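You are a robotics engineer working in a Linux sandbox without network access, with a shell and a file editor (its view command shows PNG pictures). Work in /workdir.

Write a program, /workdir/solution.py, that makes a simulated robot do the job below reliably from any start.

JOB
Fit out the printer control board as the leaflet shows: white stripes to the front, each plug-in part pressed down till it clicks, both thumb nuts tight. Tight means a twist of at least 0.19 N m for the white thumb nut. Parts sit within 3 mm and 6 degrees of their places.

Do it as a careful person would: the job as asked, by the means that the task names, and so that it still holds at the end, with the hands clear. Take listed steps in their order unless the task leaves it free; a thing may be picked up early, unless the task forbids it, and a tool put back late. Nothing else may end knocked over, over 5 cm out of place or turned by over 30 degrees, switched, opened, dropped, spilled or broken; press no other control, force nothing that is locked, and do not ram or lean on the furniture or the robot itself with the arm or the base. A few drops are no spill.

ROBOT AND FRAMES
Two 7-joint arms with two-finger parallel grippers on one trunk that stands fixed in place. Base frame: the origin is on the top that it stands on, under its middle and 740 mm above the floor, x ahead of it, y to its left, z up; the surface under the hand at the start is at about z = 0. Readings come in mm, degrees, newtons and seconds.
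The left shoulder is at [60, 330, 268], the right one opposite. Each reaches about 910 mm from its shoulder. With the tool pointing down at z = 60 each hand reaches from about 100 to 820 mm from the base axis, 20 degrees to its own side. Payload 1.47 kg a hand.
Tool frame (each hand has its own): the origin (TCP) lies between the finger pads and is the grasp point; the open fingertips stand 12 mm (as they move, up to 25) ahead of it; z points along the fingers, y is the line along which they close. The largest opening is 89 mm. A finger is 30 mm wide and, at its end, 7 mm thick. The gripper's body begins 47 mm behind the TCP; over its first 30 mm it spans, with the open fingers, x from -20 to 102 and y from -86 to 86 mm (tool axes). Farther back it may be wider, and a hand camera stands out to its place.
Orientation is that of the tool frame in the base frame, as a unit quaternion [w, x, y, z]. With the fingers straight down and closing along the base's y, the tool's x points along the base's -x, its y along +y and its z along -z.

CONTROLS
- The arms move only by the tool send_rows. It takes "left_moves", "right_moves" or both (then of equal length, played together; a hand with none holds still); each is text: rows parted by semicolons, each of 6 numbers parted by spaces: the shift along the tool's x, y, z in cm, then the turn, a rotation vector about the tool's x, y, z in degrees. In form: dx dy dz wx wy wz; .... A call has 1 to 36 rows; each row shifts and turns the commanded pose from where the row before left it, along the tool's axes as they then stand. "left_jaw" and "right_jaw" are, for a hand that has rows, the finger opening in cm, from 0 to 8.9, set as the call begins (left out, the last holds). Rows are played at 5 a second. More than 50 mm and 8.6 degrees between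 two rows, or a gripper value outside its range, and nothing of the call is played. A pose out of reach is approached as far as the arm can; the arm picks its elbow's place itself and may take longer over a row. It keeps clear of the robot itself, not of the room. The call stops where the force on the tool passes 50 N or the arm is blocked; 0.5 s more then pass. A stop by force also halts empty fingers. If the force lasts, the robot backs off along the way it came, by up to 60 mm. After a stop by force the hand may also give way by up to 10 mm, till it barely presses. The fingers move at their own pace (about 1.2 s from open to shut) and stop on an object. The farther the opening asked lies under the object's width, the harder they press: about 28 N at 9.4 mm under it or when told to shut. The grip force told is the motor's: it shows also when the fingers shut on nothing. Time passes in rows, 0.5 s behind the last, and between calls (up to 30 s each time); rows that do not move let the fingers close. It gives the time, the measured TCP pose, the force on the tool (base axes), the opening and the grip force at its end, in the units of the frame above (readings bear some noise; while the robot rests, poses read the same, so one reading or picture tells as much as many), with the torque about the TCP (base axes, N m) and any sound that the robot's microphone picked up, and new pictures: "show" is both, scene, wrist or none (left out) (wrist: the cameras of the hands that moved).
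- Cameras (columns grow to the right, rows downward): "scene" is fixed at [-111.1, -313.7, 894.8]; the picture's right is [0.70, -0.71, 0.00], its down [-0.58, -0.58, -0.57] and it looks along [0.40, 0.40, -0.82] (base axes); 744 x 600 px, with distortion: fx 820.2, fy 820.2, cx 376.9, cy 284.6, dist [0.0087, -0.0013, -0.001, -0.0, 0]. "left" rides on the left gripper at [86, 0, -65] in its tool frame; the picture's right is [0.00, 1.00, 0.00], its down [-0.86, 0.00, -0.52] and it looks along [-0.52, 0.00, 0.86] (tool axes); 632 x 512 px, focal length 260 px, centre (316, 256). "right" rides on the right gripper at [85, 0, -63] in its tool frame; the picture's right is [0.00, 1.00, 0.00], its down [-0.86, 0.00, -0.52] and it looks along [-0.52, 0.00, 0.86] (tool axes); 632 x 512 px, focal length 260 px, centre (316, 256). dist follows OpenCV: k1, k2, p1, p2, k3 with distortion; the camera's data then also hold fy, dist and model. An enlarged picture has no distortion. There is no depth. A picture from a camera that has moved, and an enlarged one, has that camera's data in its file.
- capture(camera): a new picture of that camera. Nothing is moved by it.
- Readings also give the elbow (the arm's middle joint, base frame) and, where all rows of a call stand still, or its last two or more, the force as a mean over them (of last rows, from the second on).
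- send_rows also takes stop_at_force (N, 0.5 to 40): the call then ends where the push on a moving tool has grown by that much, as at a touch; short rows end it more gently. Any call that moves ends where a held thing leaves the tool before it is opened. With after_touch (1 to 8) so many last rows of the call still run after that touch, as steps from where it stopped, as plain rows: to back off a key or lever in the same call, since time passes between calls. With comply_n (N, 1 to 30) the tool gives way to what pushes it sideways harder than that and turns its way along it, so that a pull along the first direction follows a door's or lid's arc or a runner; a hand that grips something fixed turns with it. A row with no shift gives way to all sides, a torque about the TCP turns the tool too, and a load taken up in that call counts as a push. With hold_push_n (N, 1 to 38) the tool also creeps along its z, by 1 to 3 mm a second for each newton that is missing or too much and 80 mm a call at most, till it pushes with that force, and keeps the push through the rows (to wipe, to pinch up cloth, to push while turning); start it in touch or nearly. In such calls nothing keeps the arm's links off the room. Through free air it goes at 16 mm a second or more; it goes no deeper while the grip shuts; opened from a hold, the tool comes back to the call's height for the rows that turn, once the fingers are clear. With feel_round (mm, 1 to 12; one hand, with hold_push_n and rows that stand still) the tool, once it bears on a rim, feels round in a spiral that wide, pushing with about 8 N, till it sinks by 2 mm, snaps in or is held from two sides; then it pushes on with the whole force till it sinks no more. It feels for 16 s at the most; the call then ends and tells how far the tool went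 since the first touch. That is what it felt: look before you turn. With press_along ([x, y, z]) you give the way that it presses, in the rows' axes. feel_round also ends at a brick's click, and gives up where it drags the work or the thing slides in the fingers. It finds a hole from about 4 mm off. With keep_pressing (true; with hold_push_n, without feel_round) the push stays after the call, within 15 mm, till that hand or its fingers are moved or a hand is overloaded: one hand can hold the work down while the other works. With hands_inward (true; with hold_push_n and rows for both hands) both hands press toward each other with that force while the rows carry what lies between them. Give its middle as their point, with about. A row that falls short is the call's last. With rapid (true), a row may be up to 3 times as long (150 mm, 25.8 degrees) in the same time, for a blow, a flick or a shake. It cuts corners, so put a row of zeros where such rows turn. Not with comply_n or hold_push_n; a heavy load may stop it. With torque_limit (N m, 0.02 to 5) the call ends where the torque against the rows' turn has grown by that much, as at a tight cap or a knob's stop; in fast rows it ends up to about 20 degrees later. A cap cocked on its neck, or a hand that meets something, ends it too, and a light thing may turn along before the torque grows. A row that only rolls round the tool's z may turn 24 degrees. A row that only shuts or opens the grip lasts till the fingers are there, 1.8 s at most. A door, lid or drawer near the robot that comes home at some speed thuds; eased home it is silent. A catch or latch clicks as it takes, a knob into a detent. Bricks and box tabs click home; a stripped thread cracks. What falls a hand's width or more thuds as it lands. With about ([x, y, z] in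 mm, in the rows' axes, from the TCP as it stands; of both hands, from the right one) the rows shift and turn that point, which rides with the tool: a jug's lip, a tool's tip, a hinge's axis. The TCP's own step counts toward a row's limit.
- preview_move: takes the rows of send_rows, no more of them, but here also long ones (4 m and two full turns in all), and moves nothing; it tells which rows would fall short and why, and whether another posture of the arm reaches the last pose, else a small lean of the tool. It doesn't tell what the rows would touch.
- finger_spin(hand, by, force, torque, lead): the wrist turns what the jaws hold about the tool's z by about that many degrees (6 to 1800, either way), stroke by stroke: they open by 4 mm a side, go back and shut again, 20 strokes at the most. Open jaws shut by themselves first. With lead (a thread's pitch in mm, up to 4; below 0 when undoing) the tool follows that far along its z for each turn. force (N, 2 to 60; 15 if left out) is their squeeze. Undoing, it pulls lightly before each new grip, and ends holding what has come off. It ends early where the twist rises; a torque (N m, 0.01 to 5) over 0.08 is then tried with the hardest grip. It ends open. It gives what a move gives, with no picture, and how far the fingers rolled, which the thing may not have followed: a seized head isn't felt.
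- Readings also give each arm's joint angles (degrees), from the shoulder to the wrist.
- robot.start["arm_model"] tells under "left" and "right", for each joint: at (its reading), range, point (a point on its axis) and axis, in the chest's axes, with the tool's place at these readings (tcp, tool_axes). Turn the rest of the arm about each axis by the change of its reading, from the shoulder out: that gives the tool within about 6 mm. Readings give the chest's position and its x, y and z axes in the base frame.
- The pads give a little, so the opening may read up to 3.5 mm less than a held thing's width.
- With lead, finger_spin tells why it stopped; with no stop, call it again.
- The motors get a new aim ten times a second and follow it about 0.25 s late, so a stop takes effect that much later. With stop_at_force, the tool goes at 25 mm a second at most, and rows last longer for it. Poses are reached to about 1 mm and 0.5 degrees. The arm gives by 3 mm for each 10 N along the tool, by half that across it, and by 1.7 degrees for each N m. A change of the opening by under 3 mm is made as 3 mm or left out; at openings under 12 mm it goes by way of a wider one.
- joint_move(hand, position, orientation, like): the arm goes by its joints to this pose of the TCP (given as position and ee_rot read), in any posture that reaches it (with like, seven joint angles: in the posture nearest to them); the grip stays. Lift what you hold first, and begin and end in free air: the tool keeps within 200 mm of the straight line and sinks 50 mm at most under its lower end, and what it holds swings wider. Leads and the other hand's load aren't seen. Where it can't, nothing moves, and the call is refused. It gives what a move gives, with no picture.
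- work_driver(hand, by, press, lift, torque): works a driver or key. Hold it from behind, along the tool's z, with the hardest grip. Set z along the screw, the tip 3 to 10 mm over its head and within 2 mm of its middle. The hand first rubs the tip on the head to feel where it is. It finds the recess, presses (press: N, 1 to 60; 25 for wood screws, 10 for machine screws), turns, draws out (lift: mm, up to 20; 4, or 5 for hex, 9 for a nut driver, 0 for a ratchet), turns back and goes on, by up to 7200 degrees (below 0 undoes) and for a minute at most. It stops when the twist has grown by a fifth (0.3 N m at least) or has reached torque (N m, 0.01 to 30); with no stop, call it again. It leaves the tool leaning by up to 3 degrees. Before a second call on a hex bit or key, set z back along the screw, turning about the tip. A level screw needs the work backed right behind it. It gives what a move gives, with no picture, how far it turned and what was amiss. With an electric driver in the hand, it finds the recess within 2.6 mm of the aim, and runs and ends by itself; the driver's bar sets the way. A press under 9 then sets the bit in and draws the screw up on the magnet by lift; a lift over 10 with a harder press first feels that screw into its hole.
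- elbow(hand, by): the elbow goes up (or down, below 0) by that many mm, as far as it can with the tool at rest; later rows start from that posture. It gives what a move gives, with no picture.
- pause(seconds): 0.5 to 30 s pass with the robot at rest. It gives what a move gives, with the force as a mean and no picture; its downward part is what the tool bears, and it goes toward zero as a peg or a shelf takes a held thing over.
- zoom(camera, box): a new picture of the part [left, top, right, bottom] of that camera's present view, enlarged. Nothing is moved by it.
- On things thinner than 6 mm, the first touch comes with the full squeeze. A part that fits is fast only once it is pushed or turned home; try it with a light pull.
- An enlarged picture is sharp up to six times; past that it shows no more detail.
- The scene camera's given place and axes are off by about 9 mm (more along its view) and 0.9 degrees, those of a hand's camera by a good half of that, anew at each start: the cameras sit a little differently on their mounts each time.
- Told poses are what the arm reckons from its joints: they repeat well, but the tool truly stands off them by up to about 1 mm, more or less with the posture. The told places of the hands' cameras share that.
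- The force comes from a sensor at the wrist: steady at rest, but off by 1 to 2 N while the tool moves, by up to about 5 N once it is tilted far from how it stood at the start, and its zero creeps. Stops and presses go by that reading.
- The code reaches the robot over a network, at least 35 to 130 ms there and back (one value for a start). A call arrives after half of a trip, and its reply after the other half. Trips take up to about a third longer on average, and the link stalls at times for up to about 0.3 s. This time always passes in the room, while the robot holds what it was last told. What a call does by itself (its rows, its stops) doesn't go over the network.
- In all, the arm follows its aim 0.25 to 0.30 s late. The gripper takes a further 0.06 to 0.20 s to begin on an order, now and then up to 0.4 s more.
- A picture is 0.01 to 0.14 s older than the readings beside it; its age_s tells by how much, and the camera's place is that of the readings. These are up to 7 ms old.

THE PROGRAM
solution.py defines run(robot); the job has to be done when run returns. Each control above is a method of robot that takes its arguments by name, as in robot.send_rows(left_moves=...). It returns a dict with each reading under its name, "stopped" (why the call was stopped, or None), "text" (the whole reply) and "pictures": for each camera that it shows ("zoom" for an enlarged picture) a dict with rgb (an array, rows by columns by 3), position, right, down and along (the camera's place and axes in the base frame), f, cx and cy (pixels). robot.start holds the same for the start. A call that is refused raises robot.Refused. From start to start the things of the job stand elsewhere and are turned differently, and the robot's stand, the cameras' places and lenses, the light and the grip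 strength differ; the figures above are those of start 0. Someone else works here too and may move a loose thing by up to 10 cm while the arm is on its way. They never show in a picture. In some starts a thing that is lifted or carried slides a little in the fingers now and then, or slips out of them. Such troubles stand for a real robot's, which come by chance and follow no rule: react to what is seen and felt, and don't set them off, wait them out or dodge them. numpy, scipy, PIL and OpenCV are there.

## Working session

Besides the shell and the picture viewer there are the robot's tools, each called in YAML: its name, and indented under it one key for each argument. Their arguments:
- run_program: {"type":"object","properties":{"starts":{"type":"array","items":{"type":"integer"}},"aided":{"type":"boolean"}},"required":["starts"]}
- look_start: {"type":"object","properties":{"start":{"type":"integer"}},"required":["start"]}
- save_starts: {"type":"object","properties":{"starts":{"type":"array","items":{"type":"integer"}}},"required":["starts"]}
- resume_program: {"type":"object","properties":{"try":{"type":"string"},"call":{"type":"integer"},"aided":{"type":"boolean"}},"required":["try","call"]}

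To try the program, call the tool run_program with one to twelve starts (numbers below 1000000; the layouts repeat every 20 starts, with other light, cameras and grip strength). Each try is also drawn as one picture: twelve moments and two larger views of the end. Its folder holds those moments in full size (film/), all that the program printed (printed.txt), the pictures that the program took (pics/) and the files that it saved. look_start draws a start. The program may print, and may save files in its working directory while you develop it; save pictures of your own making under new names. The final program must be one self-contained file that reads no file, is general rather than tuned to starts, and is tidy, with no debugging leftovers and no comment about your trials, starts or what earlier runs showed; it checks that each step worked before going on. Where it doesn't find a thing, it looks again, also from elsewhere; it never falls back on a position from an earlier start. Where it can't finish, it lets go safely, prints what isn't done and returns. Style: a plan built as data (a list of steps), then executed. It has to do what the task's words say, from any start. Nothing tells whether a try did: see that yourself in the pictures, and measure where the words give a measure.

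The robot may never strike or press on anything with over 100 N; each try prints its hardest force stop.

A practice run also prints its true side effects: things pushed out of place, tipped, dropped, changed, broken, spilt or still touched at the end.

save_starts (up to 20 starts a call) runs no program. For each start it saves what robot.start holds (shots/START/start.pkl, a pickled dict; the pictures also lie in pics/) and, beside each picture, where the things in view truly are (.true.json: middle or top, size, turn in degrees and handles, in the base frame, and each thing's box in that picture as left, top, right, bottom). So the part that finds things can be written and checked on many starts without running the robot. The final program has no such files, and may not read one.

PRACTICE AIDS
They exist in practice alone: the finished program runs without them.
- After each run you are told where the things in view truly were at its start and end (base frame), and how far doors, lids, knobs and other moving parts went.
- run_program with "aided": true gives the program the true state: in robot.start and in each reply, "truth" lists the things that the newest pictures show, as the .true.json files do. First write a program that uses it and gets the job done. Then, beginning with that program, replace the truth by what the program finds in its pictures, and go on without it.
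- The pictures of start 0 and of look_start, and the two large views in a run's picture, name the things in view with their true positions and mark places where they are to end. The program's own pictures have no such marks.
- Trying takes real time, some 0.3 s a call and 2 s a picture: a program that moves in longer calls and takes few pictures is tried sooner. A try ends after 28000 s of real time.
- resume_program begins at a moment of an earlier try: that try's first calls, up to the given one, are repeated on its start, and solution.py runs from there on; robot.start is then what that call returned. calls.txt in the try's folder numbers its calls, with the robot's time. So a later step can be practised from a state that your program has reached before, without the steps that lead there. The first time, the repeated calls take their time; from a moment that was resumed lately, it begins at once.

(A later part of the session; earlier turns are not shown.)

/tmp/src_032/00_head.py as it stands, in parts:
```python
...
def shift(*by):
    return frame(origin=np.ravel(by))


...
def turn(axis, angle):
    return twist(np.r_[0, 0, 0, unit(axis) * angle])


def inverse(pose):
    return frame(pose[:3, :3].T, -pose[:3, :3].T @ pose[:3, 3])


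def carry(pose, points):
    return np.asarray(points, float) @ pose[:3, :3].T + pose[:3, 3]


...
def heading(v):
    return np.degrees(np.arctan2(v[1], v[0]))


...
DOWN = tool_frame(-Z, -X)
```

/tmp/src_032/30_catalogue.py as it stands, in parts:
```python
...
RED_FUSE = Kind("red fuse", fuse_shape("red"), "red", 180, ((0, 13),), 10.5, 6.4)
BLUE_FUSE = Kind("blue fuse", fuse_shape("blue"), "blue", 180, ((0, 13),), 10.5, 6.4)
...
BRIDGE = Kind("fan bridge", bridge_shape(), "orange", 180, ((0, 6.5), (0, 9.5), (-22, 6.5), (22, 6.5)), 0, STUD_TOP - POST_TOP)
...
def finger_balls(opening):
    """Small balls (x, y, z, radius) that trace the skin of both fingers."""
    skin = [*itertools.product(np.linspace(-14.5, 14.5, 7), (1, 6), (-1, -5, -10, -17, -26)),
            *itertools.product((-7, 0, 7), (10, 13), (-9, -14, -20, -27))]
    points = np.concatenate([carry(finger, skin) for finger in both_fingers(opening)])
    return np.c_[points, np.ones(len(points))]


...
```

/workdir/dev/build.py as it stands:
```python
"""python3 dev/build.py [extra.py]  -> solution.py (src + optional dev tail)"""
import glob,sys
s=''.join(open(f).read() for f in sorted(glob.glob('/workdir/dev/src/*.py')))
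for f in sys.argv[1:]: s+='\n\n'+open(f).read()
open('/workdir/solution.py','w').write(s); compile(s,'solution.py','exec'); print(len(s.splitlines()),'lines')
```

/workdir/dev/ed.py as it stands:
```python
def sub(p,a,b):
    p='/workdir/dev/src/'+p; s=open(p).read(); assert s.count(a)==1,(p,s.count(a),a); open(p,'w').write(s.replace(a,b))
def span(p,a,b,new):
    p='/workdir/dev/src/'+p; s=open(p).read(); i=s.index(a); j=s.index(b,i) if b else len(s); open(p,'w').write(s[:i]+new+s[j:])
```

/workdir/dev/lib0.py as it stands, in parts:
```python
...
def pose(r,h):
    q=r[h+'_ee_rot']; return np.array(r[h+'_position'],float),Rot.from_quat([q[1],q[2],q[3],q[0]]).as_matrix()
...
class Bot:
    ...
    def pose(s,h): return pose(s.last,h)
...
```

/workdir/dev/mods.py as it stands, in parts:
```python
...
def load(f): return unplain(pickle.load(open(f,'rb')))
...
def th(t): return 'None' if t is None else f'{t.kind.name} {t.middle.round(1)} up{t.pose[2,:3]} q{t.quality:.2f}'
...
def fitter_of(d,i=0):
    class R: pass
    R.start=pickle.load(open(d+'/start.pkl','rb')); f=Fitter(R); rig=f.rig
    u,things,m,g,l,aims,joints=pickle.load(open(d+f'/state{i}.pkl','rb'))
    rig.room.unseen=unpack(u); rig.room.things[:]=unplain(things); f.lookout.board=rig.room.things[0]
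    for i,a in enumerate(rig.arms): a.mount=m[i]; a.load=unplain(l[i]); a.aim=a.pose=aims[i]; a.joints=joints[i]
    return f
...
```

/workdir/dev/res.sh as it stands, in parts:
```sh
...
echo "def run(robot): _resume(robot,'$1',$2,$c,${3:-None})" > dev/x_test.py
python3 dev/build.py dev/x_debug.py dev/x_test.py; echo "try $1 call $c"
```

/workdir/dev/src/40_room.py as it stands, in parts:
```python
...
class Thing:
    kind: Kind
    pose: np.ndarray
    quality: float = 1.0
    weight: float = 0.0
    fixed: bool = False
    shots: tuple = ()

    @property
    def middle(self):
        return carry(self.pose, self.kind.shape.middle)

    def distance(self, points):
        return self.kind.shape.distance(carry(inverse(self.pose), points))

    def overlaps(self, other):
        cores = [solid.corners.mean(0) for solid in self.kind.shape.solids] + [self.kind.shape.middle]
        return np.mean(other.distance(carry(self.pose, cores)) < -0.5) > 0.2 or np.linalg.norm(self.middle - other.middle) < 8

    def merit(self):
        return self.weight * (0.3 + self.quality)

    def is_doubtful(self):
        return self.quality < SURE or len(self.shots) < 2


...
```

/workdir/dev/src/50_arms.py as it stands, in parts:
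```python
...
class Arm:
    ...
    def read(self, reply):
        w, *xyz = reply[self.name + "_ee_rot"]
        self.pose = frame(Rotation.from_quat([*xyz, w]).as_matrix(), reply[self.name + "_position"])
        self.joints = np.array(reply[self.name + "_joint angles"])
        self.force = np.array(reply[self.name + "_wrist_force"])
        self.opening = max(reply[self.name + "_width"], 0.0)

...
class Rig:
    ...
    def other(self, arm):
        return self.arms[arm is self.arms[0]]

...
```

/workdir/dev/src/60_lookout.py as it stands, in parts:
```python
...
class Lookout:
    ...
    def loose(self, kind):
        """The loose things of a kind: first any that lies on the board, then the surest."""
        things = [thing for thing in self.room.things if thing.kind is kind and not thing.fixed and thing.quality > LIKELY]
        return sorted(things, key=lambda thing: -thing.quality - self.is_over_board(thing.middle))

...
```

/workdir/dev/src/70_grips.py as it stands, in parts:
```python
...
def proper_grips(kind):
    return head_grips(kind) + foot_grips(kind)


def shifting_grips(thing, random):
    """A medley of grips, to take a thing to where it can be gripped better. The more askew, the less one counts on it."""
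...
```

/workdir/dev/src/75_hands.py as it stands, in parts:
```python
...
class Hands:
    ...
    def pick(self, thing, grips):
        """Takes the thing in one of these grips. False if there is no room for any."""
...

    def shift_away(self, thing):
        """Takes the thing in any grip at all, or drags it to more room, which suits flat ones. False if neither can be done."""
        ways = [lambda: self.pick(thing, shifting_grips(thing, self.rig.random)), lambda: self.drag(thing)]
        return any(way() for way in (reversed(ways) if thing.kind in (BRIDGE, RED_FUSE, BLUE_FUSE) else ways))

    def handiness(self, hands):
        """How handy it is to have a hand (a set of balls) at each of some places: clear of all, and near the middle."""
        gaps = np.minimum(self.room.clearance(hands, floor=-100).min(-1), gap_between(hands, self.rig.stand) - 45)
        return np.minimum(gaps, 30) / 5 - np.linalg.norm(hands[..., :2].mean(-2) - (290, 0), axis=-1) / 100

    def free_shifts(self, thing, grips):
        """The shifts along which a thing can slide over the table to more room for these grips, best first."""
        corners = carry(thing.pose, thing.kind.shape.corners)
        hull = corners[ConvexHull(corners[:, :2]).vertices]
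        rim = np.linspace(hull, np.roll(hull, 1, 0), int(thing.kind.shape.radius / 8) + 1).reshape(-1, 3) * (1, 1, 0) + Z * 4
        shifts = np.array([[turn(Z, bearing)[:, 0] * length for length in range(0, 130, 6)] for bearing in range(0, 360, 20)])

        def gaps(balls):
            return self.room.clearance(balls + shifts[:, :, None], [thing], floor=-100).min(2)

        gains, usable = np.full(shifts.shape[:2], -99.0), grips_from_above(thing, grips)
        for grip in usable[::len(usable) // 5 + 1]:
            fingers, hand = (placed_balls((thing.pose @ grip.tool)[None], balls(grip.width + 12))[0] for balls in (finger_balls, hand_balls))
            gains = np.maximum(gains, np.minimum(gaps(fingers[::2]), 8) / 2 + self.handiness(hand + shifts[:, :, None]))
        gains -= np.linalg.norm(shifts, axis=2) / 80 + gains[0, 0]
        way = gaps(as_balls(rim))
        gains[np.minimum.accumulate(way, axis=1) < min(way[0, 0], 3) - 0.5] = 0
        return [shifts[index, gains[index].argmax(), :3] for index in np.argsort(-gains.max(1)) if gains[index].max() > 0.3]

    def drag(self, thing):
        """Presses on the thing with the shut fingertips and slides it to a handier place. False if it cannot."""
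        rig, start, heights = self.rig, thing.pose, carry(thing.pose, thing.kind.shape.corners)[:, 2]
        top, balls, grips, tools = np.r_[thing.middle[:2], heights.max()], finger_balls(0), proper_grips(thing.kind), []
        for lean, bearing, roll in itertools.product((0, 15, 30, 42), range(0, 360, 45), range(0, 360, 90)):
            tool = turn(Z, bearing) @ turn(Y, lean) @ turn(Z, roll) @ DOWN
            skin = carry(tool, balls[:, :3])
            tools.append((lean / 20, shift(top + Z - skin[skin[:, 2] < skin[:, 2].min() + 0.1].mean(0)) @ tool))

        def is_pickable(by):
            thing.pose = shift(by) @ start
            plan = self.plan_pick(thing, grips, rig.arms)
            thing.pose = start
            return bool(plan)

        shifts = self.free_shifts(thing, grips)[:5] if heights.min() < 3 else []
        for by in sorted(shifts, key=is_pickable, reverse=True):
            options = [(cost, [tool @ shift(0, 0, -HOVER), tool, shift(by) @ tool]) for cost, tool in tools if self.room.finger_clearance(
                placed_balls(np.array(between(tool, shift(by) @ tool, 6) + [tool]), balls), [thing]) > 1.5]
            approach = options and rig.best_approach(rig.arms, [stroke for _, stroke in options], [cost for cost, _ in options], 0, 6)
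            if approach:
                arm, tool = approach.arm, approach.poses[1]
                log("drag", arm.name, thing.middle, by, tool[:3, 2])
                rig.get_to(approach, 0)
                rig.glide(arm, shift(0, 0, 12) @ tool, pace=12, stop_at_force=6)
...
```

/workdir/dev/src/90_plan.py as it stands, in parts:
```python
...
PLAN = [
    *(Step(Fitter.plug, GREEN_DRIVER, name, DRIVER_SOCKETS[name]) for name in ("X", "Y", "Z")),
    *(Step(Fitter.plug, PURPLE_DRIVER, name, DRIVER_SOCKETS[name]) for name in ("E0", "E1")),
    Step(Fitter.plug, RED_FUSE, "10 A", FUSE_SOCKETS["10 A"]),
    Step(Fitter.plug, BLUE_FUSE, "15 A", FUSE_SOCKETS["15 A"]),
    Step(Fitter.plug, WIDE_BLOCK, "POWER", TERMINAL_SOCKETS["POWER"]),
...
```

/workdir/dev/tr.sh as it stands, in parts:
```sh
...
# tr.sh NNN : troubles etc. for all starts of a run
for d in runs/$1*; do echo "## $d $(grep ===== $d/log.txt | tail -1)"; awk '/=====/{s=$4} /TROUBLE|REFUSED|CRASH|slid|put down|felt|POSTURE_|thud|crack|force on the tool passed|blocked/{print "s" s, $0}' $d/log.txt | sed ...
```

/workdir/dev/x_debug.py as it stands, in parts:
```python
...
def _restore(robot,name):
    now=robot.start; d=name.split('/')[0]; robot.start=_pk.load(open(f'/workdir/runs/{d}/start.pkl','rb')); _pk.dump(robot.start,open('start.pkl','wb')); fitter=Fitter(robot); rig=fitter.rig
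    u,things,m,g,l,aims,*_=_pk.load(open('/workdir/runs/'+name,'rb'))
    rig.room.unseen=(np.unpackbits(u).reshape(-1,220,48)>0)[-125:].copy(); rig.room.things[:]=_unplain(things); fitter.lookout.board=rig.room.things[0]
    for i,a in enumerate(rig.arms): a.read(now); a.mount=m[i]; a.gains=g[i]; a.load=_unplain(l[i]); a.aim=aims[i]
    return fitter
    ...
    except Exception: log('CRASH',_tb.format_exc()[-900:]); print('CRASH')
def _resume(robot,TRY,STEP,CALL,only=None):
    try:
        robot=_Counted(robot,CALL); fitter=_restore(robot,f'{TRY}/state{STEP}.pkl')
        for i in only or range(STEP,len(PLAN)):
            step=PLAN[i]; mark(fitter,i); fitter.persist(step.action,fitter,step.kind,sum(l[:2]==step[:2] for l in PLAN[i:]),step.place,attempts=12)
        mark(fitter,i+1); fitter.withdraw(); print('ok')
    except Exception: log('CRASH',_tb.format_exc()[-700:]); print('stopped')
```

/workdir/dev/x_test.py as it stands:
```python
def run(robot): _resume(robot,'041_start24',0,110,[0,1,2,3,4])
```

```bash
cd /workdir; cat dev/ed.py; python3 - <<'E'
import sys; sys.path.insert(0,'dev')
from ed import *
sub('40_room','''    def distance(self, points):
        return self.kind.shape.distance(carry(inverse(self.pose), points))
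''','''    @property
    def corners(self):
        return carry(self.pose, self.kind.shape.corners)

    def distance(self, points):
        return self.kind.shape.distance(carry(inverse(self.pose), points))
''')
E
grep -n "kind.shape.corners)" dev/src/*.py | cut -c1-200
```

```text
def sub(p,a,b):
    p='/workdir/dev/src/'+p; s=open(p).read(); assert s.count(a)==1,(p,s.count(a),a); open(p,'w').write(s.replace(a,b))
def span(p,a,b,new):
    p='/workdir/dev/src/'+p; s=open(p).read(); i=s.index(a); j=s.index(b,i) if b else len(s); open(p,'w').write(s[:i]+new+s[j:])
dev/src/40_room.py:107:        corners = carry(thing.pose, thing.kind.shape.corners)
dev/src/45_recognise.py:186:    lowest = carry(thing.pose, kind.shape.corners)[:, 2].min()
dev/src/45_recognise.py:192:        thing.pose = shift(-sight / sight[2] * carry(thing.pose, kind.shape.corners)[:, 2].min()) @ thing.pose
dev/src/75_hands.py:106:        corners = carry(thing.pose, thing.kind.shape.corners)
dev/src/75_hands.py:125:        rig, start, heights = self.rig, thing.pose, carry(thing.pose, thing.kind.shape.corners)[:, 2]
dev/src/75_hands.py:176:        lying = shift(0, 0, 0.3 - min(carry(lying, kind.shape.corners)[:, 2].min(), hand[:, 2].min() - 1)) @ lying
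dev/src/75_hands.py:180:                 if self.room.clearance(as_balls(carry(pose, kind.shape.corners)), floor=-100).min() > 12]Traceback (most recent call last):
  File "<stdin>", line 3, in <module>
  File "/workdir/dev/ed.py", line 2, in sub
    p='/workdir/dev/src/'+p; s=open(p).read(); assert s.count(a)==1,(p,s.count(a),a); open(p,'w').write(s.replace(a,b))
                               ~~~~^^^
FileNotFoundError: [Errno 2] No such file or directory: '/workdir/dev/src/40_room'
```

```bash
cd /workdir; python3 - <<'E'
import sys; sys.path.insert(0,'dev')
from ed import *
sub('40_room.py','''    def distance(self, points):
        return self.kind.shape.distance(carry(inverse(self.pose), points))
''','''    @property
    def corners(self):
        return carry(self.pose, self.kind.shape.corners)

    def distance(self, points):
        return self.kind.shape.distance(carry(inverse(self.pose), points))
''')
sub('40_room.py','''        corners = carry(thing.pose, thing.kind.shape.corners)
        gaps = {other: other.distance(corners).min() for''','''        gaps = {other: other.distance(thing.corners).min() for''')
sub('45_recognise.py','lowest = carry(thing.pose, kind.shape.corners)[:, 2].min()','lowest = thing.corners[:, 2].min()')
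sub('45_recognise.py','sight[2] * carry(thing.pose, kind.shape.corners)[:, 2].min())','sight[2] * thing.corners[:, 2].min())')
span('75_hands.py','    def shift_away','    def handiness','''    def shift_away(self, thing):
        """Takes the thing in any grip at all, or drags it to more room. False if neither can be done."""
        medley = shifting_grips(thing, self.rig.random)
        if thing.corners[:, 2].min() > 3:
            return self.pick(thing, medley) or self.drag(thing, sorted(medley, key=lambda grip: -grip.contact)[:30])
        if thing.kind in (BRIDGE, RED_FUSE, BLUE_FUSE):
            return self.drag(thing, proper_grips(thing.kind)) or self.pick(thing, medley)
        return self.pick(thing, medley) or self.drag(thing, proper_grips(thing.kind))

''')
span('75_hands.py','    def free_shifts','        def gaps(balls)','''    def free_shifts(self, thing, grips):
        """The level shifts along which a thing can slide to more room for these grips, best first."""
        hull = thing.corners[ConvexHull(thing.corners[:, :2]).vertices]
        rim = np.linspace(hull, np.roll(hull, 1, 0), int(thing.kind.shape.radius / 8) + 1).reshape(-1, 3)
        rim[:, 2] = thing.corners[:, 2].min() + 4.5
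        ways = [(self.lookout.board.pose @ turn(Z, bearing))[:, 0] * (1, 1, 0, 0) for bearing in range(0, 360, 15)]
        shifts = np.array([np.outer(range(0, 130, 6), way) for way in ways])

''')
span('75_hands.py','    def drag','        def is_pickable','''    def drag(self, thing, grips):
        """Slides the thing under the shut fingertips to where it is handier for these grips. False if it cannot."""
        rig, start, balls, tools = self.rig, thing.pose, finger_balls(0), []
        top, square = np.r_[thing.middle[:2], thing.corners[:, 2].max()], heading(self.lookout.board.pose[:3, 0])
        for lean, bearing, roll in itertools.product((0, 15, 30, 42), range(0, 360, 45), range(0, 360, 90)):
            tool = turn(Z, square + bearing) @ turn(Y, lean) @ turn(Z, roll) @ DOWN
            skin = carry(tool, balls[:, :3])
            tools.append((lean / 20, shift(top + Z - skin[skin[:, 2] < skin[:, 2].min() + 0.1].mean(0)) @ tool))

''')
sub('75_hands.py','''        shifts = self.free_shifts(thing, grips)[:5] if heights.min() < 3 else []
        for by in sorted(shifts, key=is_pickable, reverse=True):''','''        for by in sorted(self.free_shifts(thing, grips)[:5], key=is_pickable, reverse=True):''')
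E
cat > dev/t21.py <<'E'
import sys; sys.path.insert(0,'/workdir/dev')
from mods import *
f=fitter_of('runs/044_start31',6); rig=f.rig; r=f.room; B=f.lookout.board.pose
t=load('runs/044_start31/dump/125_rec.pkl')[1]; r.things=[x for x in r.things if x.kind is not BLUE_FUSE]+[t]; print(th(t), carry(inverse(B),t.middle))
class Stop(Exception): pass
def stop(*a,**k): raise Stop
rig.get_to=stop
for k in range(3):
    t0=time.time(); m=shifting_grips(t,rig.random); G=sorted(m,key=lambda g:-g.contact)[:30]
    print([ (b@B[:3,:3]).round() for b in f.hands.free_shifts(t,G)[:5]])
    try: print(f.hands.shift_away(t))
    except Stop: pass
    print(time.time()-t0)
E
python3 dev/t21.py
```

```text
blue fuse [301.5  70.4  14.1] up[ 0.01  1.   -0.04] q0.65 [-40.77  -3.34  14.86]
[array([-104.,  -28.,    0.]), array([-120.,   -0.,    0.]), array([30.,  0., -0.])]
drag right [301.46  70.43  14.13] [-27.9  104.33  -0.  ] [ 0.    0.26 -0.97]
11.509908676147461
[array([-104.,  -28.,    0.]), array([-120.,   -0.,    0.]), array([30.,  0., -0.]), array([ 3., -5., -0.])]
drag right [301.46  70.43  14.13] [-27.9  104.33  -0.  ] [ 0.    0.26 -0.97]
11.00209903717041
[array([-104.,  -28.,    0.]), array([-66.,  -0.,   0.]), array([12., -3., -0.]), array([ 5., -3., -0.]), array([36.,  0., -0.])]
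drag right [301.46  70.43  14.13] [-31.   115.93  -0.  ] [ 0.    0.26 -0.97]
13.179491758346558
```

```bash
cd /workdir; python3 - <<'E'
s=open('dev/x_debug.py').read()
s=s.replace("def _resume(robot,TRY,STEP,CALL,only=None):","def _resume(robot,TRY,STEP,CALL,only=None,lost=None):")
s=s.replace("""fitter=_restore(robot,f'{TRY}/state{STEP}.pkl')
""","""fitter=_restore(robot,f'{TRY}/state{STEP}.pkl')
        if lost:
            for a in fitter.rig.arms: a.aim=a.pose
            k=PLAN[STEP].kind; fitter.room.things.remove(fitter.lookout.loose(k)[0]); fitter.room.last_seen[k]=fitter.rig.arms[lost=='right'].pose[:3,3]*(1,1,0)
""")
open('dev/x_debug.py','w').write(s)
E
echo "def run(robot): _resume(robot,'044_start31',6,477,[6,7],'right')" > dev/x_test.py; python3 dev/build.py dev/x_debug.py dev/x_test.py
```

```text
2266 lines
```

resume_program:
  try: "044_start31"
  call: 477

```text
start 31: the program ran to its end; ended at 2510 s after 884 calls; force stops 0; side effects: none; picture: runs/045_start31/film.png
truly, at the start (base frame, mm): orange fan bridge middle [425.0, 30.0, 8.0], turned -90.0 degrees; green motor driver middle [373.0, 187.0, 7.0], turned 55.0 degrees; green motor driver middle [177.0, -50.0, 7.0], turned 155.0 degrees; green motor driver middle [328.0, 264.0, 7.0], turned 36.0 degrees; purple motor driver middle [124.0, 98.0, 7.0], turned 77.0 degrees; purple motor driver middle [440.0, -109.0, 7.0], turned 62.0 degrees; blue radio module middle [302.0, 190.0, 7.0], turned -110.0 degrees; red fuse middle [171.0, -127.0, 3.0], turned 37.0 degrees; blue fuse middle [228.0, -14.0, 3.0], turned -172.0 degrees; wide terminal block middle [164.0, -240.0, 6.0], turned -20.0 degrees; narrow terminal block middle [218.0, -296.0, 6.0],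 turned 124.0 degrees; white thumb nut middle [348.0, -131.0, 8.0], turned 77.0 degrees; white thumb nut middle [420.0, -191.0, 8.0], turned 130.0 degrees; leaflet middle [580.0, 48.0, 133.0], turned -89.0 degrees; teal filament spool middle [315.0, 385.0, 84.0], turned 0.0 degrees; white plug holder middle [240.0, -170.0, 5.0], turned -90.0 degrees
truly, at the end (base frame, mm): orange fan bridge middle [425.0, 30.0, 8.0], turned -90.0 degrees; green motor driver middle [325.0, 30.0, 27.0], turned -90.0 degrees; green motor driver middle [325.0, 86.0, 27.0], turned -90.0 degrees; green motor driver middle [325.0, 58.0, 27.0], turned -90.0 degrees; purple motor driver middle [325.0, -26.0, 27.0], turned -90.0 degrees; purple motor driver middle [325.0, 2.0, 27.0], turned -90.0 degrees; blue radio module middle [302.0, 190.0, 7.0], turned -110.0 degrees; red fuse middle [278.0, 94.0, 24.0], turned 90.0 degrees; blue fuse middle [278.0, 64.0, 24.0], turned 90.0 degrees; wide terminal block middle [278.0, 33.0, 25.0], turned -90.0 degrees; narrow terminal block middle [218.0, -296.0, 6.0], turned 124.0 degrees; white thumb nut middle [348.0, -131.0, 8.0], turned 77.0 degrees; white thumb nut middle [420.0, -191.0, 8.0], turned 130.0 degrees; teal filament spool middle [315.0, 385.0, 84.0], turned 0.0 degrees; black thumb nut middle [240.0, -488.0, 64.0], turned -90.0 degrees; small white gear middle [281.0, -550.0, 67.0], turned 0.0 degrees
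ok
```

```bash
cd /workdir; cut -c1-190 runs/045_start31/log.txt | sed 's/np.float64//g; s/  */ /g' | grep -v "slid?" | head -120
```

```text
[477 0s] ===== 6 blue fuse cpu 1 real 336
[480 680s] POSTURE [ 41.2 -1.7 11.9 118.2 21.3 68.1 -105.9] [ 51.72 -1.8 1.53 118.39 21.01 67.82 -105.63]
[482 680s] rec 001 1 [302. 189.] -> radio module [302.1 189.5 7.2] up[-0. 0. 1.] q0.75
[483 680s] rec 002 1 [487. 40.] -> plug holder [555.1 40.6 8.8] up[-0.05 0. 1. ] q0.25
[484 680s] rec 003 1 [301. 69.] -> blue fuse [302.1 70.2 13.9] up[-0.04 1. -0.03] q0.84
[488 688s] rec 004 2 [302. 70.] -> blue fuse [301. 70.6 17.4] up[ 0. 1. -0.01] q0.81
[493 700s] rec 005 3 [301. 71.] -> blue fuse [301.7 70.7 14.3] up[-0. 1. -0.03] q0.73
[493 700s] drag left [301.67 70.74 14.29] [-27.9 104.33 -0. ] [ 0. 0.26 -0.97]
[498 728s] reply send_rows stopped in row 9 (left hand): the force on the tool changed by as much as was asked; the commanded pose now lies on the row's line, as far along as the tool go
[499 729s] on it [ 0.32 -0.42 0.2 ] [-0.5 0.6 3.2]
[500 731s] reply send_rows stopped in row 5 (left hand): the force on the tool changed by as much as was asked; the commanded pose now lies on the row's line, as far along as the tool go
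[500 731s] dragged [-2.98 9.58 0.1 ] [-0.3 1.3 5. ]
[506 738s] rec 006 1 [299. 80.] -> blue fuse [301.7 73.8 14.9] up[0.01 1. 0.01] q0.74
[510 745s] rec 007 2 [302. 74.] -> blue fuse [301.7 73.9 14.6] up[0.01 1. 0.01] q0.74
[515 756s] rec 008 3 [302. 74.] -> blue fuse [301.8 74.2 14.6] up[ 0.02 1. -0.02] q0.65
[515 756s] rec 009 1 [302. 74.] -> blue fuse [301.2 74.6 13.6] up[ 0.01 1. -0.05] q0.53
[515 756s] drag left [301.76 74.25 14.64] [-6.2 23.19 -0. ] [ 0. 0.26 -0.97]
[519 791s] reply send_rows stopped in row 9 (left hand): the force on the tool changed by as much as was asked; the commanded pose now lies on the row's line, as far along as the tool go
[520 792s] on it [ 0.33 -1.23 -0.25] [-1.1 1.4 5.2]
[521 793s] reply send_rows stopped in row 3 (left hand): the force on the tool changed by as much as was asked; the commanded pose now lies on the row's line, as far along as the tool go
[521 793s] dragged [-0.17 0.97 -0.15] [-0.8 0.3 3.8]
[527 800s] rec 010 1 [302. 75.] -> blue fuse [302.3 76.6 14.7] up[-0.01 1. -0. ] q0.71
[531 807s] rec 011 2 [302. 77.] -> blue fuse [302.1 75.6 14.5] up[-0.03 1. 0. ] q0.71
[536 819s] rec 012 3 [302. 76.] -> blue fuse [302.1 76.1 15.1] up[ 0.01 1. -0.01] q0.63
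[536 819s] rec 013 1 [302. 76.] -> blue fuse [301.4 76.4 13.9] up[ 0.02 1. -0.05] q0.52
[536 819s] drag left [302.09 76.05 15.05] [ -6. -10.39 0. ] [ 0. 0. -1.]
[540 852s] reply send_rows stopped in row 9 (left hand): the force on the tool changed by as much as was asked; the commanded pose now lies on the row's line, as far along as the tool go
[541 852s] on it [ 0.81 -0.55 -0.38] [0.7 0.3 4.8]
[542 854s] reply send_rows stopped in row 3 (left hand): the force on the tool changed by as much as was asked; the commanded pose now lies on the row's line, as far along as the tool go
[542 854s] dragged [-1.39 -3.75 -0.48] [ 0.4 -0.5 3.3]
[548 861s] rec 014 1 [301. 72.] -> blue fuse [301.9 72.6 15. ] up[-0.02 1. -0.01] q0.95
[552 867s] rec 015 2 [302. 73.] -> blue fuse [302.1 72.7 14.8] up[ 0. 1. -0.] q0.74
[557 879s] rec 016 3 [302. 73.] -> blue fuse [302.2 73.2 14.6] up[-0. 1. -0.02] q0.66
[557 879s] drag left [302.15 73.19 14.56] [-27.9 104.33 -0. ] [ 0. 0.26 -0.97]
[561 905s] reply send_rows stopped in row 8 (left hand): the force on the tool changed by as much as was asked; the commanded pose now lies on the row's line, as far along as the tool go
[562 906s] on it [-0.16 -0.67 -0.13] [-0.6 1.5 5.9]
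[563 912s] dragged [-26.86 103.53 -2.13] [0.1 0.3 0.6]
[569 920s] rec 017 1 [300. 87.] -> blue fuse [302.1 88.8 9.5] up[-1. -0. -0.] q0.69
[573 925s] rec 018 2 [302. 189.] -> radio module [301.7 189.5 7.2] up[-0. 0. 1.] q0.74
[574 925s] rec 019 1 [497. 206.] -> plug holder [558.9 242.1 5.3] up[-0. 0. 1.] q0.32
[575 925s] rec 020 1 [300. 88.] -> blue fuse [301.9 88.5 9.5] up[-1. 0. -0.] q0.60
[580 936s] rec 021 3 [302. 190.] -> radio module [302.2 189.6 7.2] up[-0. 0. 1.] q0.80
[581 936s] rec 022 1 [287. 89.] -> blue fuse [294.3 90.3 9.5] up[-1. -0. 0.] q0.61
[585 946s] rec 023 3 [302. 190.] -> radio module [302.6 189.9 7.2] up[-0. -0. 1.] q0.77
[586 946s] rec 024 1 [293. 94.] -> blue fuse [290.5 92.8 9.9] up[-0.99 0.14 0.05] q0.69
[591 958s] rec 025 3 [303. 190.] -> radio module [302.4 189.7 7.2] up[-0. -0. 1.] q0.79
[592 958s] rec 026 1 [292. 76.] -> blue fuse [296.8 80.7 9.5] up[-1. 0. -0.] q0.50
[600 977s] rec 027 3 [302. 190.] -> radio module [301.3 190. 7.2] up[-0. 0. 1.] q0.74
[601 977s] rec 028 1 [311. 84.] -> blue fuse [292.7 93.2 28.7] up[-1. 0.01 0.03] q0.59
[605 988s] rec 029 2 [293. 93.] -> blue fuse [298.6 90.5 21.6] up[-1. 0. 0.01] q0.56
[605 988s] rec 030 1 [293. 93.] -> blue fuse [301.1 88.9 9.5] up[-1. -0. -0.] q0.85
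[606 988s] rec 031 1 [299. 89.] -> blue fuse [301.3 89. 9.5] up[-1. -0. -0.] q0.75
[611 1002s] rec 032 3 [301. 190.] -> radio module [301.6 189. 7.2] up[-0. 0. 1.] q0.76
[612 1002s] rec 033 1 [502. 128.] -> plug holder [592.2 145.2 6. ] up[0. 0.03 1. ] q0.26
[613 1002s] rec 034 1 [300. 83.] -> blue fuse [302.8 85. 9.5] up[-1. 0. 0.] q0.79
[618 1015s] rec 035 3 [302. 189.] -> radio module [301.9 189.9 7.2] up[-0. 0. 1.] q0.79
[619 1015s] rec 036 1 [288. 79.] -> blue fuse [294.1 83. 9.5] up[-1. 0. 0.] q0.73
[624 1027s] rec 037 3 [302. 190.] -> radio module [301.6 189.5 7.2] up[-0. 0. 1.] q0.81
[625 1027s] rec 038 1 [292. 94.] -> blue fuse [289.9 92.1 9.5] up[-1. 0. 0.] q0.63
[632 1043s] rec 039 3 [302. 189.] -> radio module [302. 189.7 7.2] up[-0. 0. 1.] q0.79
[633 1043s] rec 040 1 [295. 78.] -> blue fuse [296.3 81.1 9.5] up[-1. -0. -0.] q0.60
[641 1061s] rec 041 3 [302. 190.] -> radio module [301.2 189.9 7.2] up[-0. 0. 1.] q0.74
[642 1061s] rec 042 1 [311. 84.] -> blue fuse [299.6 90.4 20.5] up[-1. 0. 0.01] q0.68
[646 1072s] rec 043 2 [300. 90.] -> blue fuse [298.6 91.2 21.7] up[-1. 0.01 0.01] q0.61
[646 1072s] rec 044 1 [300. 90.] -> blue fuse [294.8 87.6 9.5] up[-1. -0. -0.] q0.70
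[647 1072s] rec 045 1 [299. 89.] -> blue fuse [301.5 89.8 9.5] up[-1. -0. 0.] q0.79
[652 1087s] rec 046 3 [301. 190.] -> radio module [301.7 189.8 7.2] up[-0. 0. 1.] q0.79
[653 1087s] rec 047 1 [501. 128.] -> plug holder [594.4 146.5 7.6] up[-0.01 -0.09 1. ] q0.41
[654 1087s] rec 048 1 [301. 84.] -> blue fuse [302.5 86.2 9.5] up[-1. -0. -0.] q0.72
[659 1100s] rec 049 3 [302. 190.] -> radio module [302.2 189.9 7.2] up[-0. 0. 1.] q0.79
[660 1100s] rec 050 1 [288. 80.] -> blue fuse [293.4 83.5 9.5] up[-1. 0. 0.] q0.72
[665 1113s] rec 051 3 [302. 190.] -> radio module [301.9 189.8 7.2] up[-0. 0. 1.] q0.81
[666 1113s] rec 052 1 [292. 94.] -> blue fuse [289.8 92.2 9.5] up[-1. 0. 0.] q0.63
[673 1130s] rec 053 3 [302. 190.] -> radio module [301.7 190.1 7.2] up[ 0. -0. 1.] q0.76
[674 1130s] rec 054 1 [292. 77.] -> blue fuse [296.1 81.1 9.5] up[-1. 0. 0.] q0.53
[682 1148s] rec 055 3 [302. 190.] -> radio module [300.8 189.8 7.2] up[-0. -0. 1.] q0.76
[683 1148s] rec 056 1 [311. 84.] -> blue fuse [302.7 84.8 9.5] up[-1. 0. -0.] q0.58
[687 1158s] rec 057 3 [301. 190.] -> radio module [301.3 189.7 7.2] up[-0. 0. 1.] q0.79
[688 1158s] rec 058 1 [503. -34.] -> plug holder [556.6 -84.1 5.3] up[0. 0. 1.] q0.19
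[689 1158s] rec 059 1 [298. 92.] -> blue fuse [301.3 91.5 9.5] up[-1. 0. -0.] q0.89
[694 1170s] rec 060 3 [301. 190.] -> radio module [301.7 190. 7.2] up[-0. 0. 1.] q0.79
[695 1170s] rec 061 1 [286. 89.] -> blue fuse [291.7 90.1 9.5] up[-1. -0. 0.] q0.52
[700 1183s] rec 062 3 [302. 190.] -> radio module [302.5 189.3 7.2] up[ 0. -0. 1.] q0.75
[701 1183s] rec 063 1 [291. 102.] -> blue fuse [296.4 98.3 9.5] up[-1. 0. -0.] q0.56
[708 1200s] rec 064 3 [302. 189.] -> radio module [301.9 189. 7.2] up[-0. -0. 1.] q0.79
[709 1200s] rec 065 1 [290. 85.] -> blue fuse [289.1 85. 9.5] up[-1. 0. -0.] q0.71
[714 1212s] rec 066 3 [302. 189.] -> radio module [301.6 189.6 7.2] up[-0. 0. 1.] q0.80
[715 1212s] rec 067 1 [307. 88.] -> blue fuse [307. 88.8 9.5] up[-1. -0. 0.] q0.76
[719 1222s] rec 068 3 [302. 190.] -> radio module [301.3 189.7 7.2] up[0. 0. 1.] q0.72
[720 1222s] rec 069 1 [291. 94.] -> blue fuse [294.7 95.9 9.5] up[-1. -0. -0.] q0.74
[723 1232s] rec 070 3 [301. 190.] -> radio module [301.7 188.1 7.2] up[-0. 0. 1.] q0.59
[723 1232s] rec 071 1 [301. 190.] -> radio module [301.8 188. 7.2] up[-0. 0. 1.] q0.71
[724 1232s] rec 072 1 [304. 90.] -> blue fuse [298.8 89. 21.8] up[-1. -0.01 -0.02] q0.82
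[728 1242s] rec 073 2 [299. 89.] -> blue fuse [300.4 90.4 16.2] up[-0.99 -0.02 -0.1 ] q0.73
[734 1254s] rec 074 3 [300. 90.] -> blue fuse [300.1 89.6 14.8] up[-1. -0.01 -0.02] q0.30
[734 1254s] rec 075 1 [300. 90.] -> radio module [293.8 101.3 10.6] up[-0.77 -0. -0.64] q0.17
[734 1254s] drag left [300.39 90.45 16.21] [-89.14 -89.05 0. ] [ 0.35 0.35 -0.87]
[738 1293s] reply send_rows stopped in row 6 (left hand): the force on the tool changed by as much as was asked; the commanded pose now lies on the row's line, as far along as the tool g
[743 1299s] rec 076 3 [300. 90.] -> blue fuse [301.3 90. 14.7] up[-1. -0.01 -0.05] q0.81
[744 1299s] rec 077 1 [300. 91.] -> blue fuse [301.9 90.4 9.5] up[-1. 0. -0.] q0.80
[748 1309s] rec 078 2 [302. 188.] -> radio module [302.4 188.9 7.2] up[-0. 0. 1.] q0.72
[749 1309s] rec 079 1 [498. 205.] -> plug holder [559.8 242.5 5.3] up[0. 0. 1.] q0.31
[750 1309s] rec 080 1 [301. 86.] -> blue fuse [303. 87.1 9.5] up[-1. 0. -0.] q0.68
[755 1322s] rec 081 3 [302. 189.] -> radio module [301.7 189.7 7.2] up[-0. -0. 1.] q0.75
[756 1322s] rec 082 1 [287. 89.] -> blue fuse [293.2 89.6 9.5] up[-1. -0. -0.] q0.63
[760 1332s] rec 083 3 [302. 190.] -> radio module [302.6 189.3 7.2] up[ 0. -0. 1.] q0.81
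[761 1332s] rec 084 1 [293. 93.] -> blue fuse [290.3 90.4 9.5] up[-1. -0. -0.] q0.59
[766 1344s] rec 085 3 [303. 189.] -> radio module [302. 190.2 7.2] up[-0. -0. 1.] q0.79
[767 1344s] rec 086 1 [292. 76.] -> blue fuse [296.4 80.3 9.5] up[-1. 0. 0.] q0.53
[775 1364s] rec 087 3 [302. 190.] -> radio module [299.2 188.6 7.2] up[0. 0. 1.] q0.68
[776 1364s] rec 088 1 [310. 82.] -> blue fuse [297.3 89. 21. ] up[-1. 0.01 0.03] q0.58
[780 1375s] rec 089 2 [297. 89.] -> blue fuse [298.9 90. 19.8] up[-1. 0.01 0.02] q0.55
[780 1375s] rec 090 1 [297. 89.] -> blue fuse [301.6 89.2 9.5] up[-1. -0. -0.] q0.84
[781 1375s] rec 091 1 [299. 88.] -> blue fuse [301.3 89.2 9.5] up[-1. -0. -0.] q0.71
[781 1375s] TROUBLE no good hold of a blue fuse was to be had
[788 1394s] rec 092 3 [299. 189.] -> radio module [301.3 189. 7.2] up[0. 0. 1.] q0.76
[789 1394s] rec 093 1 [512. 128.] -> plug holder [600.8 139.6 5.3] up[-0. 0. 1.] q0.29
[790 1394s] rec 094 1 [300. 82.] -> blue fuse [301.9 84.6 9.5] up[-1. 0. 0.] q0.71
[795 1406s] rec 095 3 [301. 189.] -> radio module [302.3 189.7 7.2] up[0. 0. 1.] q0.77
[796 1406s] rec 096 1 [289. 78.] -> blue fuse [293.3 82.3 9.5] up[-1. 0. 0.] q0.71
```

```bash
cd /workdir; cut -c1-170 runs/045_start31/log.txt | sed 's/np.float64//g; s/  */ /g' | grep -v "slid?\|radio module\|plug holder\| 9.5\] up" | sed -n '50,200p' | head -70; python3 dev/show.py 045_start31 17 72 73 76 | tail -3
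```

```text
[815 1446s] rec 102 1 [311. 83.] -> blue fuse [299.2 89.4 20.7] up[-1. -0.01 0.03] q0.66
[819 1457s] rec 103 2 [299. 89.] -> blue fuse [297.9 90.2 23.2] up[-1. 0.02 0.01] q0.64
[819 1457s] rec 104 1 [299. 89.] -> blue fuse [298.5 90. 22. ] up[-1. 0.03 -0.03] q0.81
[824 1470s] rec 105 2 [298. 90.] -> blue fuse [298.9 89.4 20.3] up[-1. 0.02 -0.02] q0.51
[829 1487s] rec 107 3 [299. 89.] -> blue fuse [299. 90.3 21.6] up[-1. 0.01 -0. ] q0.37
[843 1518s] rec 114 1 [378. 401.] -> fan bridge [351.5 554.7 7.4] up[-0. -0. 1.] q0.03
[862 1557s] rec 121 1 [309. 89.] -> blue fuse [291.9 87.9 21.5] up[-1. 0.02 -0.04] q0.53
[866 1567s] rec 122 2 [292. 88.] -> blue fuse [299.3 89.9 20.6] up[-1. -0.01 -0.03] q0.67
[871 1578s] rec 123 3 [299. 90.] -> blue fuse [298.9 89.9 21.5] up[-1. -0.01 -0.02] q0.40
[875 1594s] rec 125 3 [299. 90.] -> blue fuse [299.3 89.7 20.4] up[-1. -0.01 -0.01] q0.47
[875 1594s] rec 126 1 [299. 90.] -> blue fuse [299.1 90.7 21.1] up[-0.98 -0.17 -0. ] q0.42
[880 1606s] rec 127 3 [299. 90.] -> blue fuse [298.8 89.7 20.6] up[-1. 0. -0.] q0.45
[907 1661s] rec 139 1 [220. 416.] -> wide terminal block [232.1 412.8 13. ] up[-0.78 -0.44 0.43] q0.10
[915 1680s] rec 141 1 [311. 84.] -> blue fuse [299.2 89.9 21.1] up[-1. -0. 0.01] q0.66
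[919 1690s] rec 142 2 [299. 90.] -> blue fuse [298.2 89.8 22.1] up[-1. 0.01 0.01] q0.56
[919 1690s] rec 143 1 [299. 90.] -> blue fuse [298.6 89.9 21.9] up[-1. 0. -0.04] q0.78
[924 1703s] rec 144 2 [299. 90.] -> blue fuse [298.9 89.5 20.5] up[-1. 0.03 -0.02] q0.53
[924 1703s] rec 145 1 [299. 90.] -> blue fuse [288.3 84. 9.8] up[-0.99 0.15 -0.01] q0.35
[929 1718s] rec 146 3 [299. 89.] -> blue fuse [298.8 89.8 20.5] up[-1. 0. 0.] q0.37
[942 1746s] rec 152 1 [287. 88.] -> blue fuse [284.6 87. 19.8] up[-0.99 0.08 0.08] q0.52
[963 1789s] rec 158 1 [311. 83.] -> blue fuse [293.4 91.7 28.2] up[-1. 0.03 -0. ] q0.63
[967 1798s] rec 159 2 [293. 92.] -> blue fuse [297.7 90.1 23.5] up[-1. 0.02 0.01] q0.63
[987 1840s] rec 168 1 [293. 93.] -> blue fuse [289.8 92.5 9.9] up[-0.98 0.21 0.04] q0.80
[1054 1974s] rec 192 1 [496. -35.] -> red fuse [500.6 -33.2 5.5] up[0.31 0.95 0. ] q0.22
[1058 1983s] rec 194 1 [505. -16.] -> fan bridge [425.2 15.4 7.4] up[0. 0. 1.] q0.27
[1059 1983s] rec 195 1 [ 505. -118.] -> fan bridge [505.7 -26.5 7.4] up[ 0. -0. -1.] q0.05
[1060 1983s] rec 196 1 [492. -28.] -> red fuse [492.6 -24. 4.3] up[0.01 0.91 0.41] q0.36
[1061 1983s] rec 197 1 [502. 117.] -> fan bridge [429.5 79. 7.4] up[ 0. 0. -1.] q0.21
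[1062 1983s] rec 198 1 [499. 184.] -> red fuse [496.6 190.9 2.6] up[ 0. 1. -0.] q0.30
[1063 1983s] rec 199 1 [501. -85.] -> red fuse [498.3 -76.7 2.6] up[ 0. 1. -0.] q0.19
[1072 1998s] rec 201 1 [ 254. -378.] -> fan bridge [ 249.8 -453.9 7.4] up[ 0. -0. 1.] q0.04
[1076 2002s] rec 202 1 [ 258. -378.] -> fan bridge [ 237.2 -460.9 7.4] up[-0. -0. 1.] q0.03
[1080 2005s] rec 204 1 [ 506. -100.] -> fan bridge [504.3 -82.2 7.4] up[-0. -0. -1.] q0.06
[1081 2005s] rec 205 1 [501. -22.] -> red fuse [499.2 -11.3 2.6] up[ 0. 1. -0.] q0.20
[1083 2005s] rec 207 1 [ 494. -103.] -> red fuse [500.7 -98.2 3.6] up[-0.06 0.99 0.12] q0.29
[1088 2011s] rec 209 1 [513. 137.] -> fan bridge [566.5 95.5 7.4] up[-0. -0. -1.] q0.05
[1089 2011s] rec 210 1 [494. -31.] -> red fuse [499.5 -33.8 2.6] up[0. 1. 0.] q0.26
[1090 2011s] rec 211 1 [499. 174.] -> red fuse [506. 169.9 2.6] up[-0. 1. -0.] q0.25
[1091 2011s] rec 212 1 [497. 118.] -> red fuse [499.3 125.6 3.1] up[-0.01 0.99 0.15] q0.30
[1100 2027s] rec 217 1 [541. 239.] -> fan bridge [558.2 128.6 7.8] up[ 0. -0.02 -1. ] q0.04
[1101 2027s] rec 218 1 [273. 485.] -> thumb nut [270.8 487.1 7.4] up[-0. 0. -1.] q0.17
[1102 2027s] rec 219 1 [232. 486.] -> thumb nut [228.2 488.8 7.4] up[-0. -0. -1.] q0.20
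[1103 2027s] rec 220 1 [316. 487.] -> thumb nut [314. 481.6 7.4] up[ 0. -0. -1.] q0.23
[1104 2027s] rec 221 1 [359. 486.] -> red fuse [359.6 486.3 4. ] up[0.03 0.94 0.35] q0.21
[1105 2027s] rec 222 1 [380. 324.] -> wide terminal block [387.8 333.7 6.2] up[ 0. -1. -0.] q0.08
[1108 2034s] rec 223 1 [668. 216.] -> fan bridge [632.3 184.5 7.4] up[ 0. -0. -1.] q0.00
[1109 2034s] rec 224 1 [313. 486.] -> thumb nut [318.4 483.4 13.5] up[ 0.5 0.87 -0. ] q0.37
[1110 2034s] rec 225 1 [354. 486.] -> thumb nut [357.4 485.4 13.5] up[ 0.5 0.87 -0. ] q0.17
[1114 2039s] rec 227 1 [500. 134.] -> fan bridge [584.9 115.4 7.4] up[-0. -0. -1.] q0.08
[1115 2039s] rec 228 1 [505. -39.] -> fan bridge [429.1 -4.9 7.4] up[-0. 0. -1.] q0.21
[1116 2039s] rec 229 1 [494. -34.] -> red fuse [495.2 -48.4 2.6] up[ 0. 1. -0.] q0.20
[1117 2039s] rec 230 1 [496. 172.] -> red fuse [495.2 163.7 2.6] up[0. 1. 0.] q0.26
[1118 2039s] rec 231 1 [491. 118.] -> red fuse [492.8 129.4 4.6] up[-0.02 0.98 -0.19] q0.35
[1123 2046s] rec 233 1 [ 258. -377.] -> fan bridge [ 256.4 -460.8 7.4] up[ 0. -0. 1.] q0.06
[1125 2046s] rec 235 1 [499. -15.] -> red fuse [501.2 -7.2 2.6] up[-0. 1. 0.] q0.26
[1126 2046s] rec 236 1 [496. -86.] -> red fuse [500.2 -76.4 4.5] up[-0.09 0.99 -0.11] q0.16
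[1130 2052s] rec 237 1 [ -93. -108.] -> fan bridge [-95. 5.4 7.4] up[-0. 0. 1.] q0.05
[1131 2052s] rec 238 1 [ 255. -376.] -> fan bridge [ 255.8 -450.5 7.4] up[-0. -0. -1.] q0.01
[1134 2055s] rec 239 1 [ 256. -381.] -> fan bridge [ 246.7 -459.1 7.4] up[ 0. 0. -1.] q0.07
[1135 2055s] rec 240 1 [ 250. -369.] -> thumb nut [ 257.8 -377. 8.5] up[-0.02 -0.13 0.99] q0.14
[1138 2059s] rec 241 1 [ 258. -381.] -> fan bridge [ 251.8 -461.6 7.4] up[-0. -0. -1.] q0.02
[1139 2059s] rec 242 1 [ 440. -503.] -> thumb nut [ 453.8 -503.4 7.4] up[ 0. -0. -1.] q0.28
[1140 2059s] rec 243 1 [ 440. -516.] -> thumb nut [ 450.6 -511.4 9.2] up[ 0.12 -0.1 -0.99] q0.24
[1145 2064s] rec 246 1 [502. -46.] -> fan bridge [425.4 30.8 7.4] up[0. 0. 1.] q0.59
[1146 2064s] rec 247 1 [502. -12.] -> red fuse [498.5 -3.6 4.7] up[-0.08 0.99 -0.14] q0.28
[1147 2064s] rec 248 1 [495. -96.] -> red fuse [500.7 -82.1 4.8] up[-0.14 0.94 0.32] q0.23
[1148 2064s] rec 249 1 [ 531. -342.] -> thumb nut [ 518.5 -351.5 7.4] up[ 0. 0. -1.] q0.03
[1149 2064s] rec 250 1 [493. -75.] -> red fuse [500.6 -64.1 2.6] up[-0. 1. 0.] q0.23
[1149 2064s] TROUBLE no blue fuse is to be found
[1157 2074s] rec 253 1 [301. 83.] -> blue fuse [299.6 89.3 21.2] up[-0.99 0.14 -0.04] q0.56
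```

View /workdir/view/a.png

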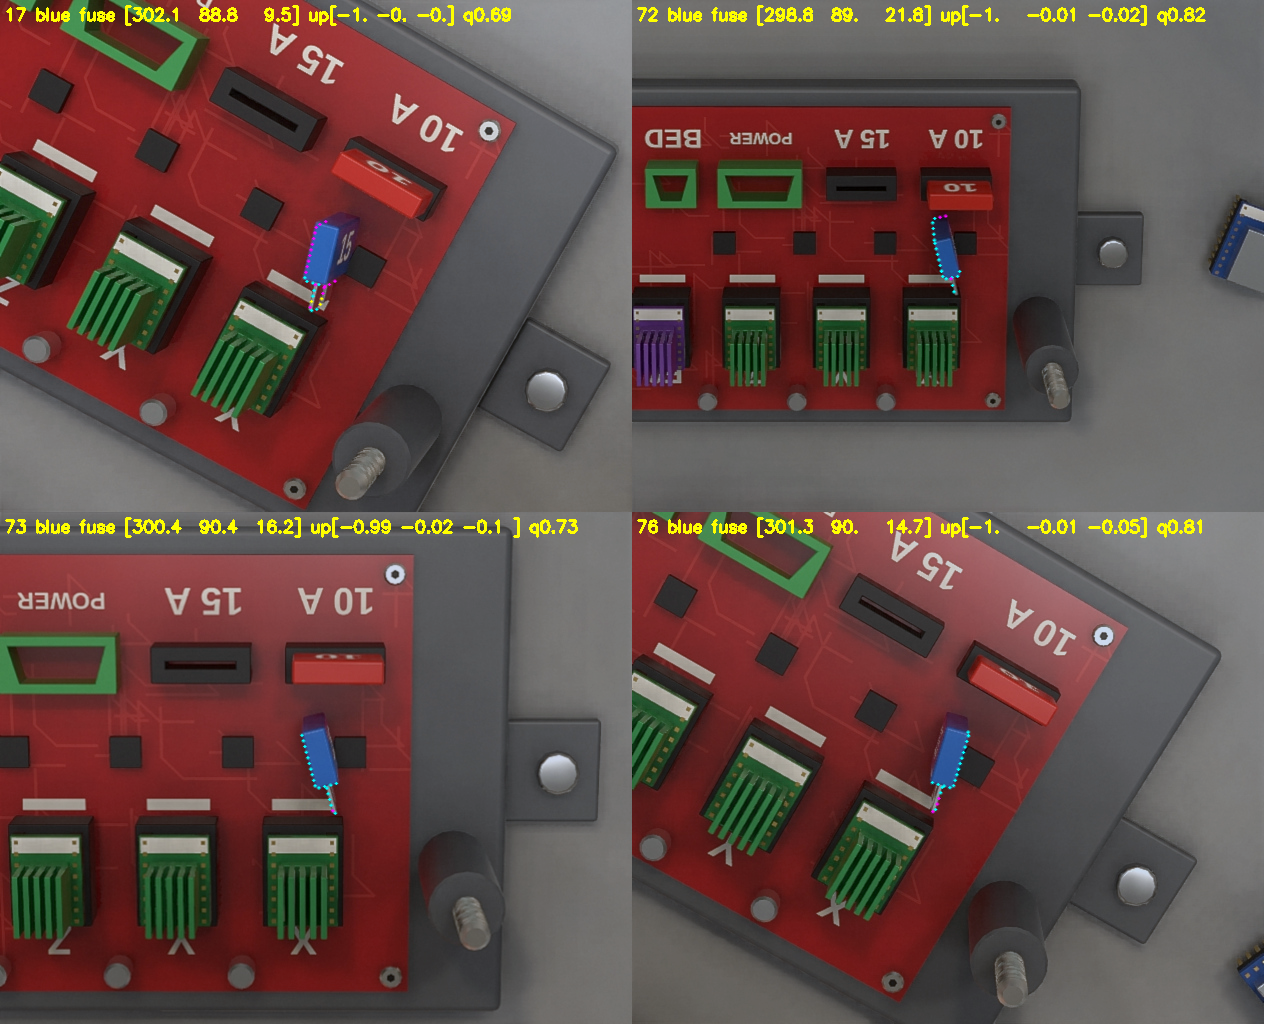

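```bash
cd /workdir; ls runs/044_start31/film; python3 -c "
import cv2
im=cv2.imread('runs/044_start31/film.png'); print(im.shape); h=im.shape[0]; cv2.imwrite('view/a.png',im[int(h*0.52):])"
```

```text
00_0s.png
01_101s.png
02_313s.png
03_676s.png
04_1039s.png
05_1591s.png
06_2428s.png
07_2996s.png
08_3694s.png
09_4562s.png
10_5913s.png
11_7142s.png
(1000, 1280, 3)
```

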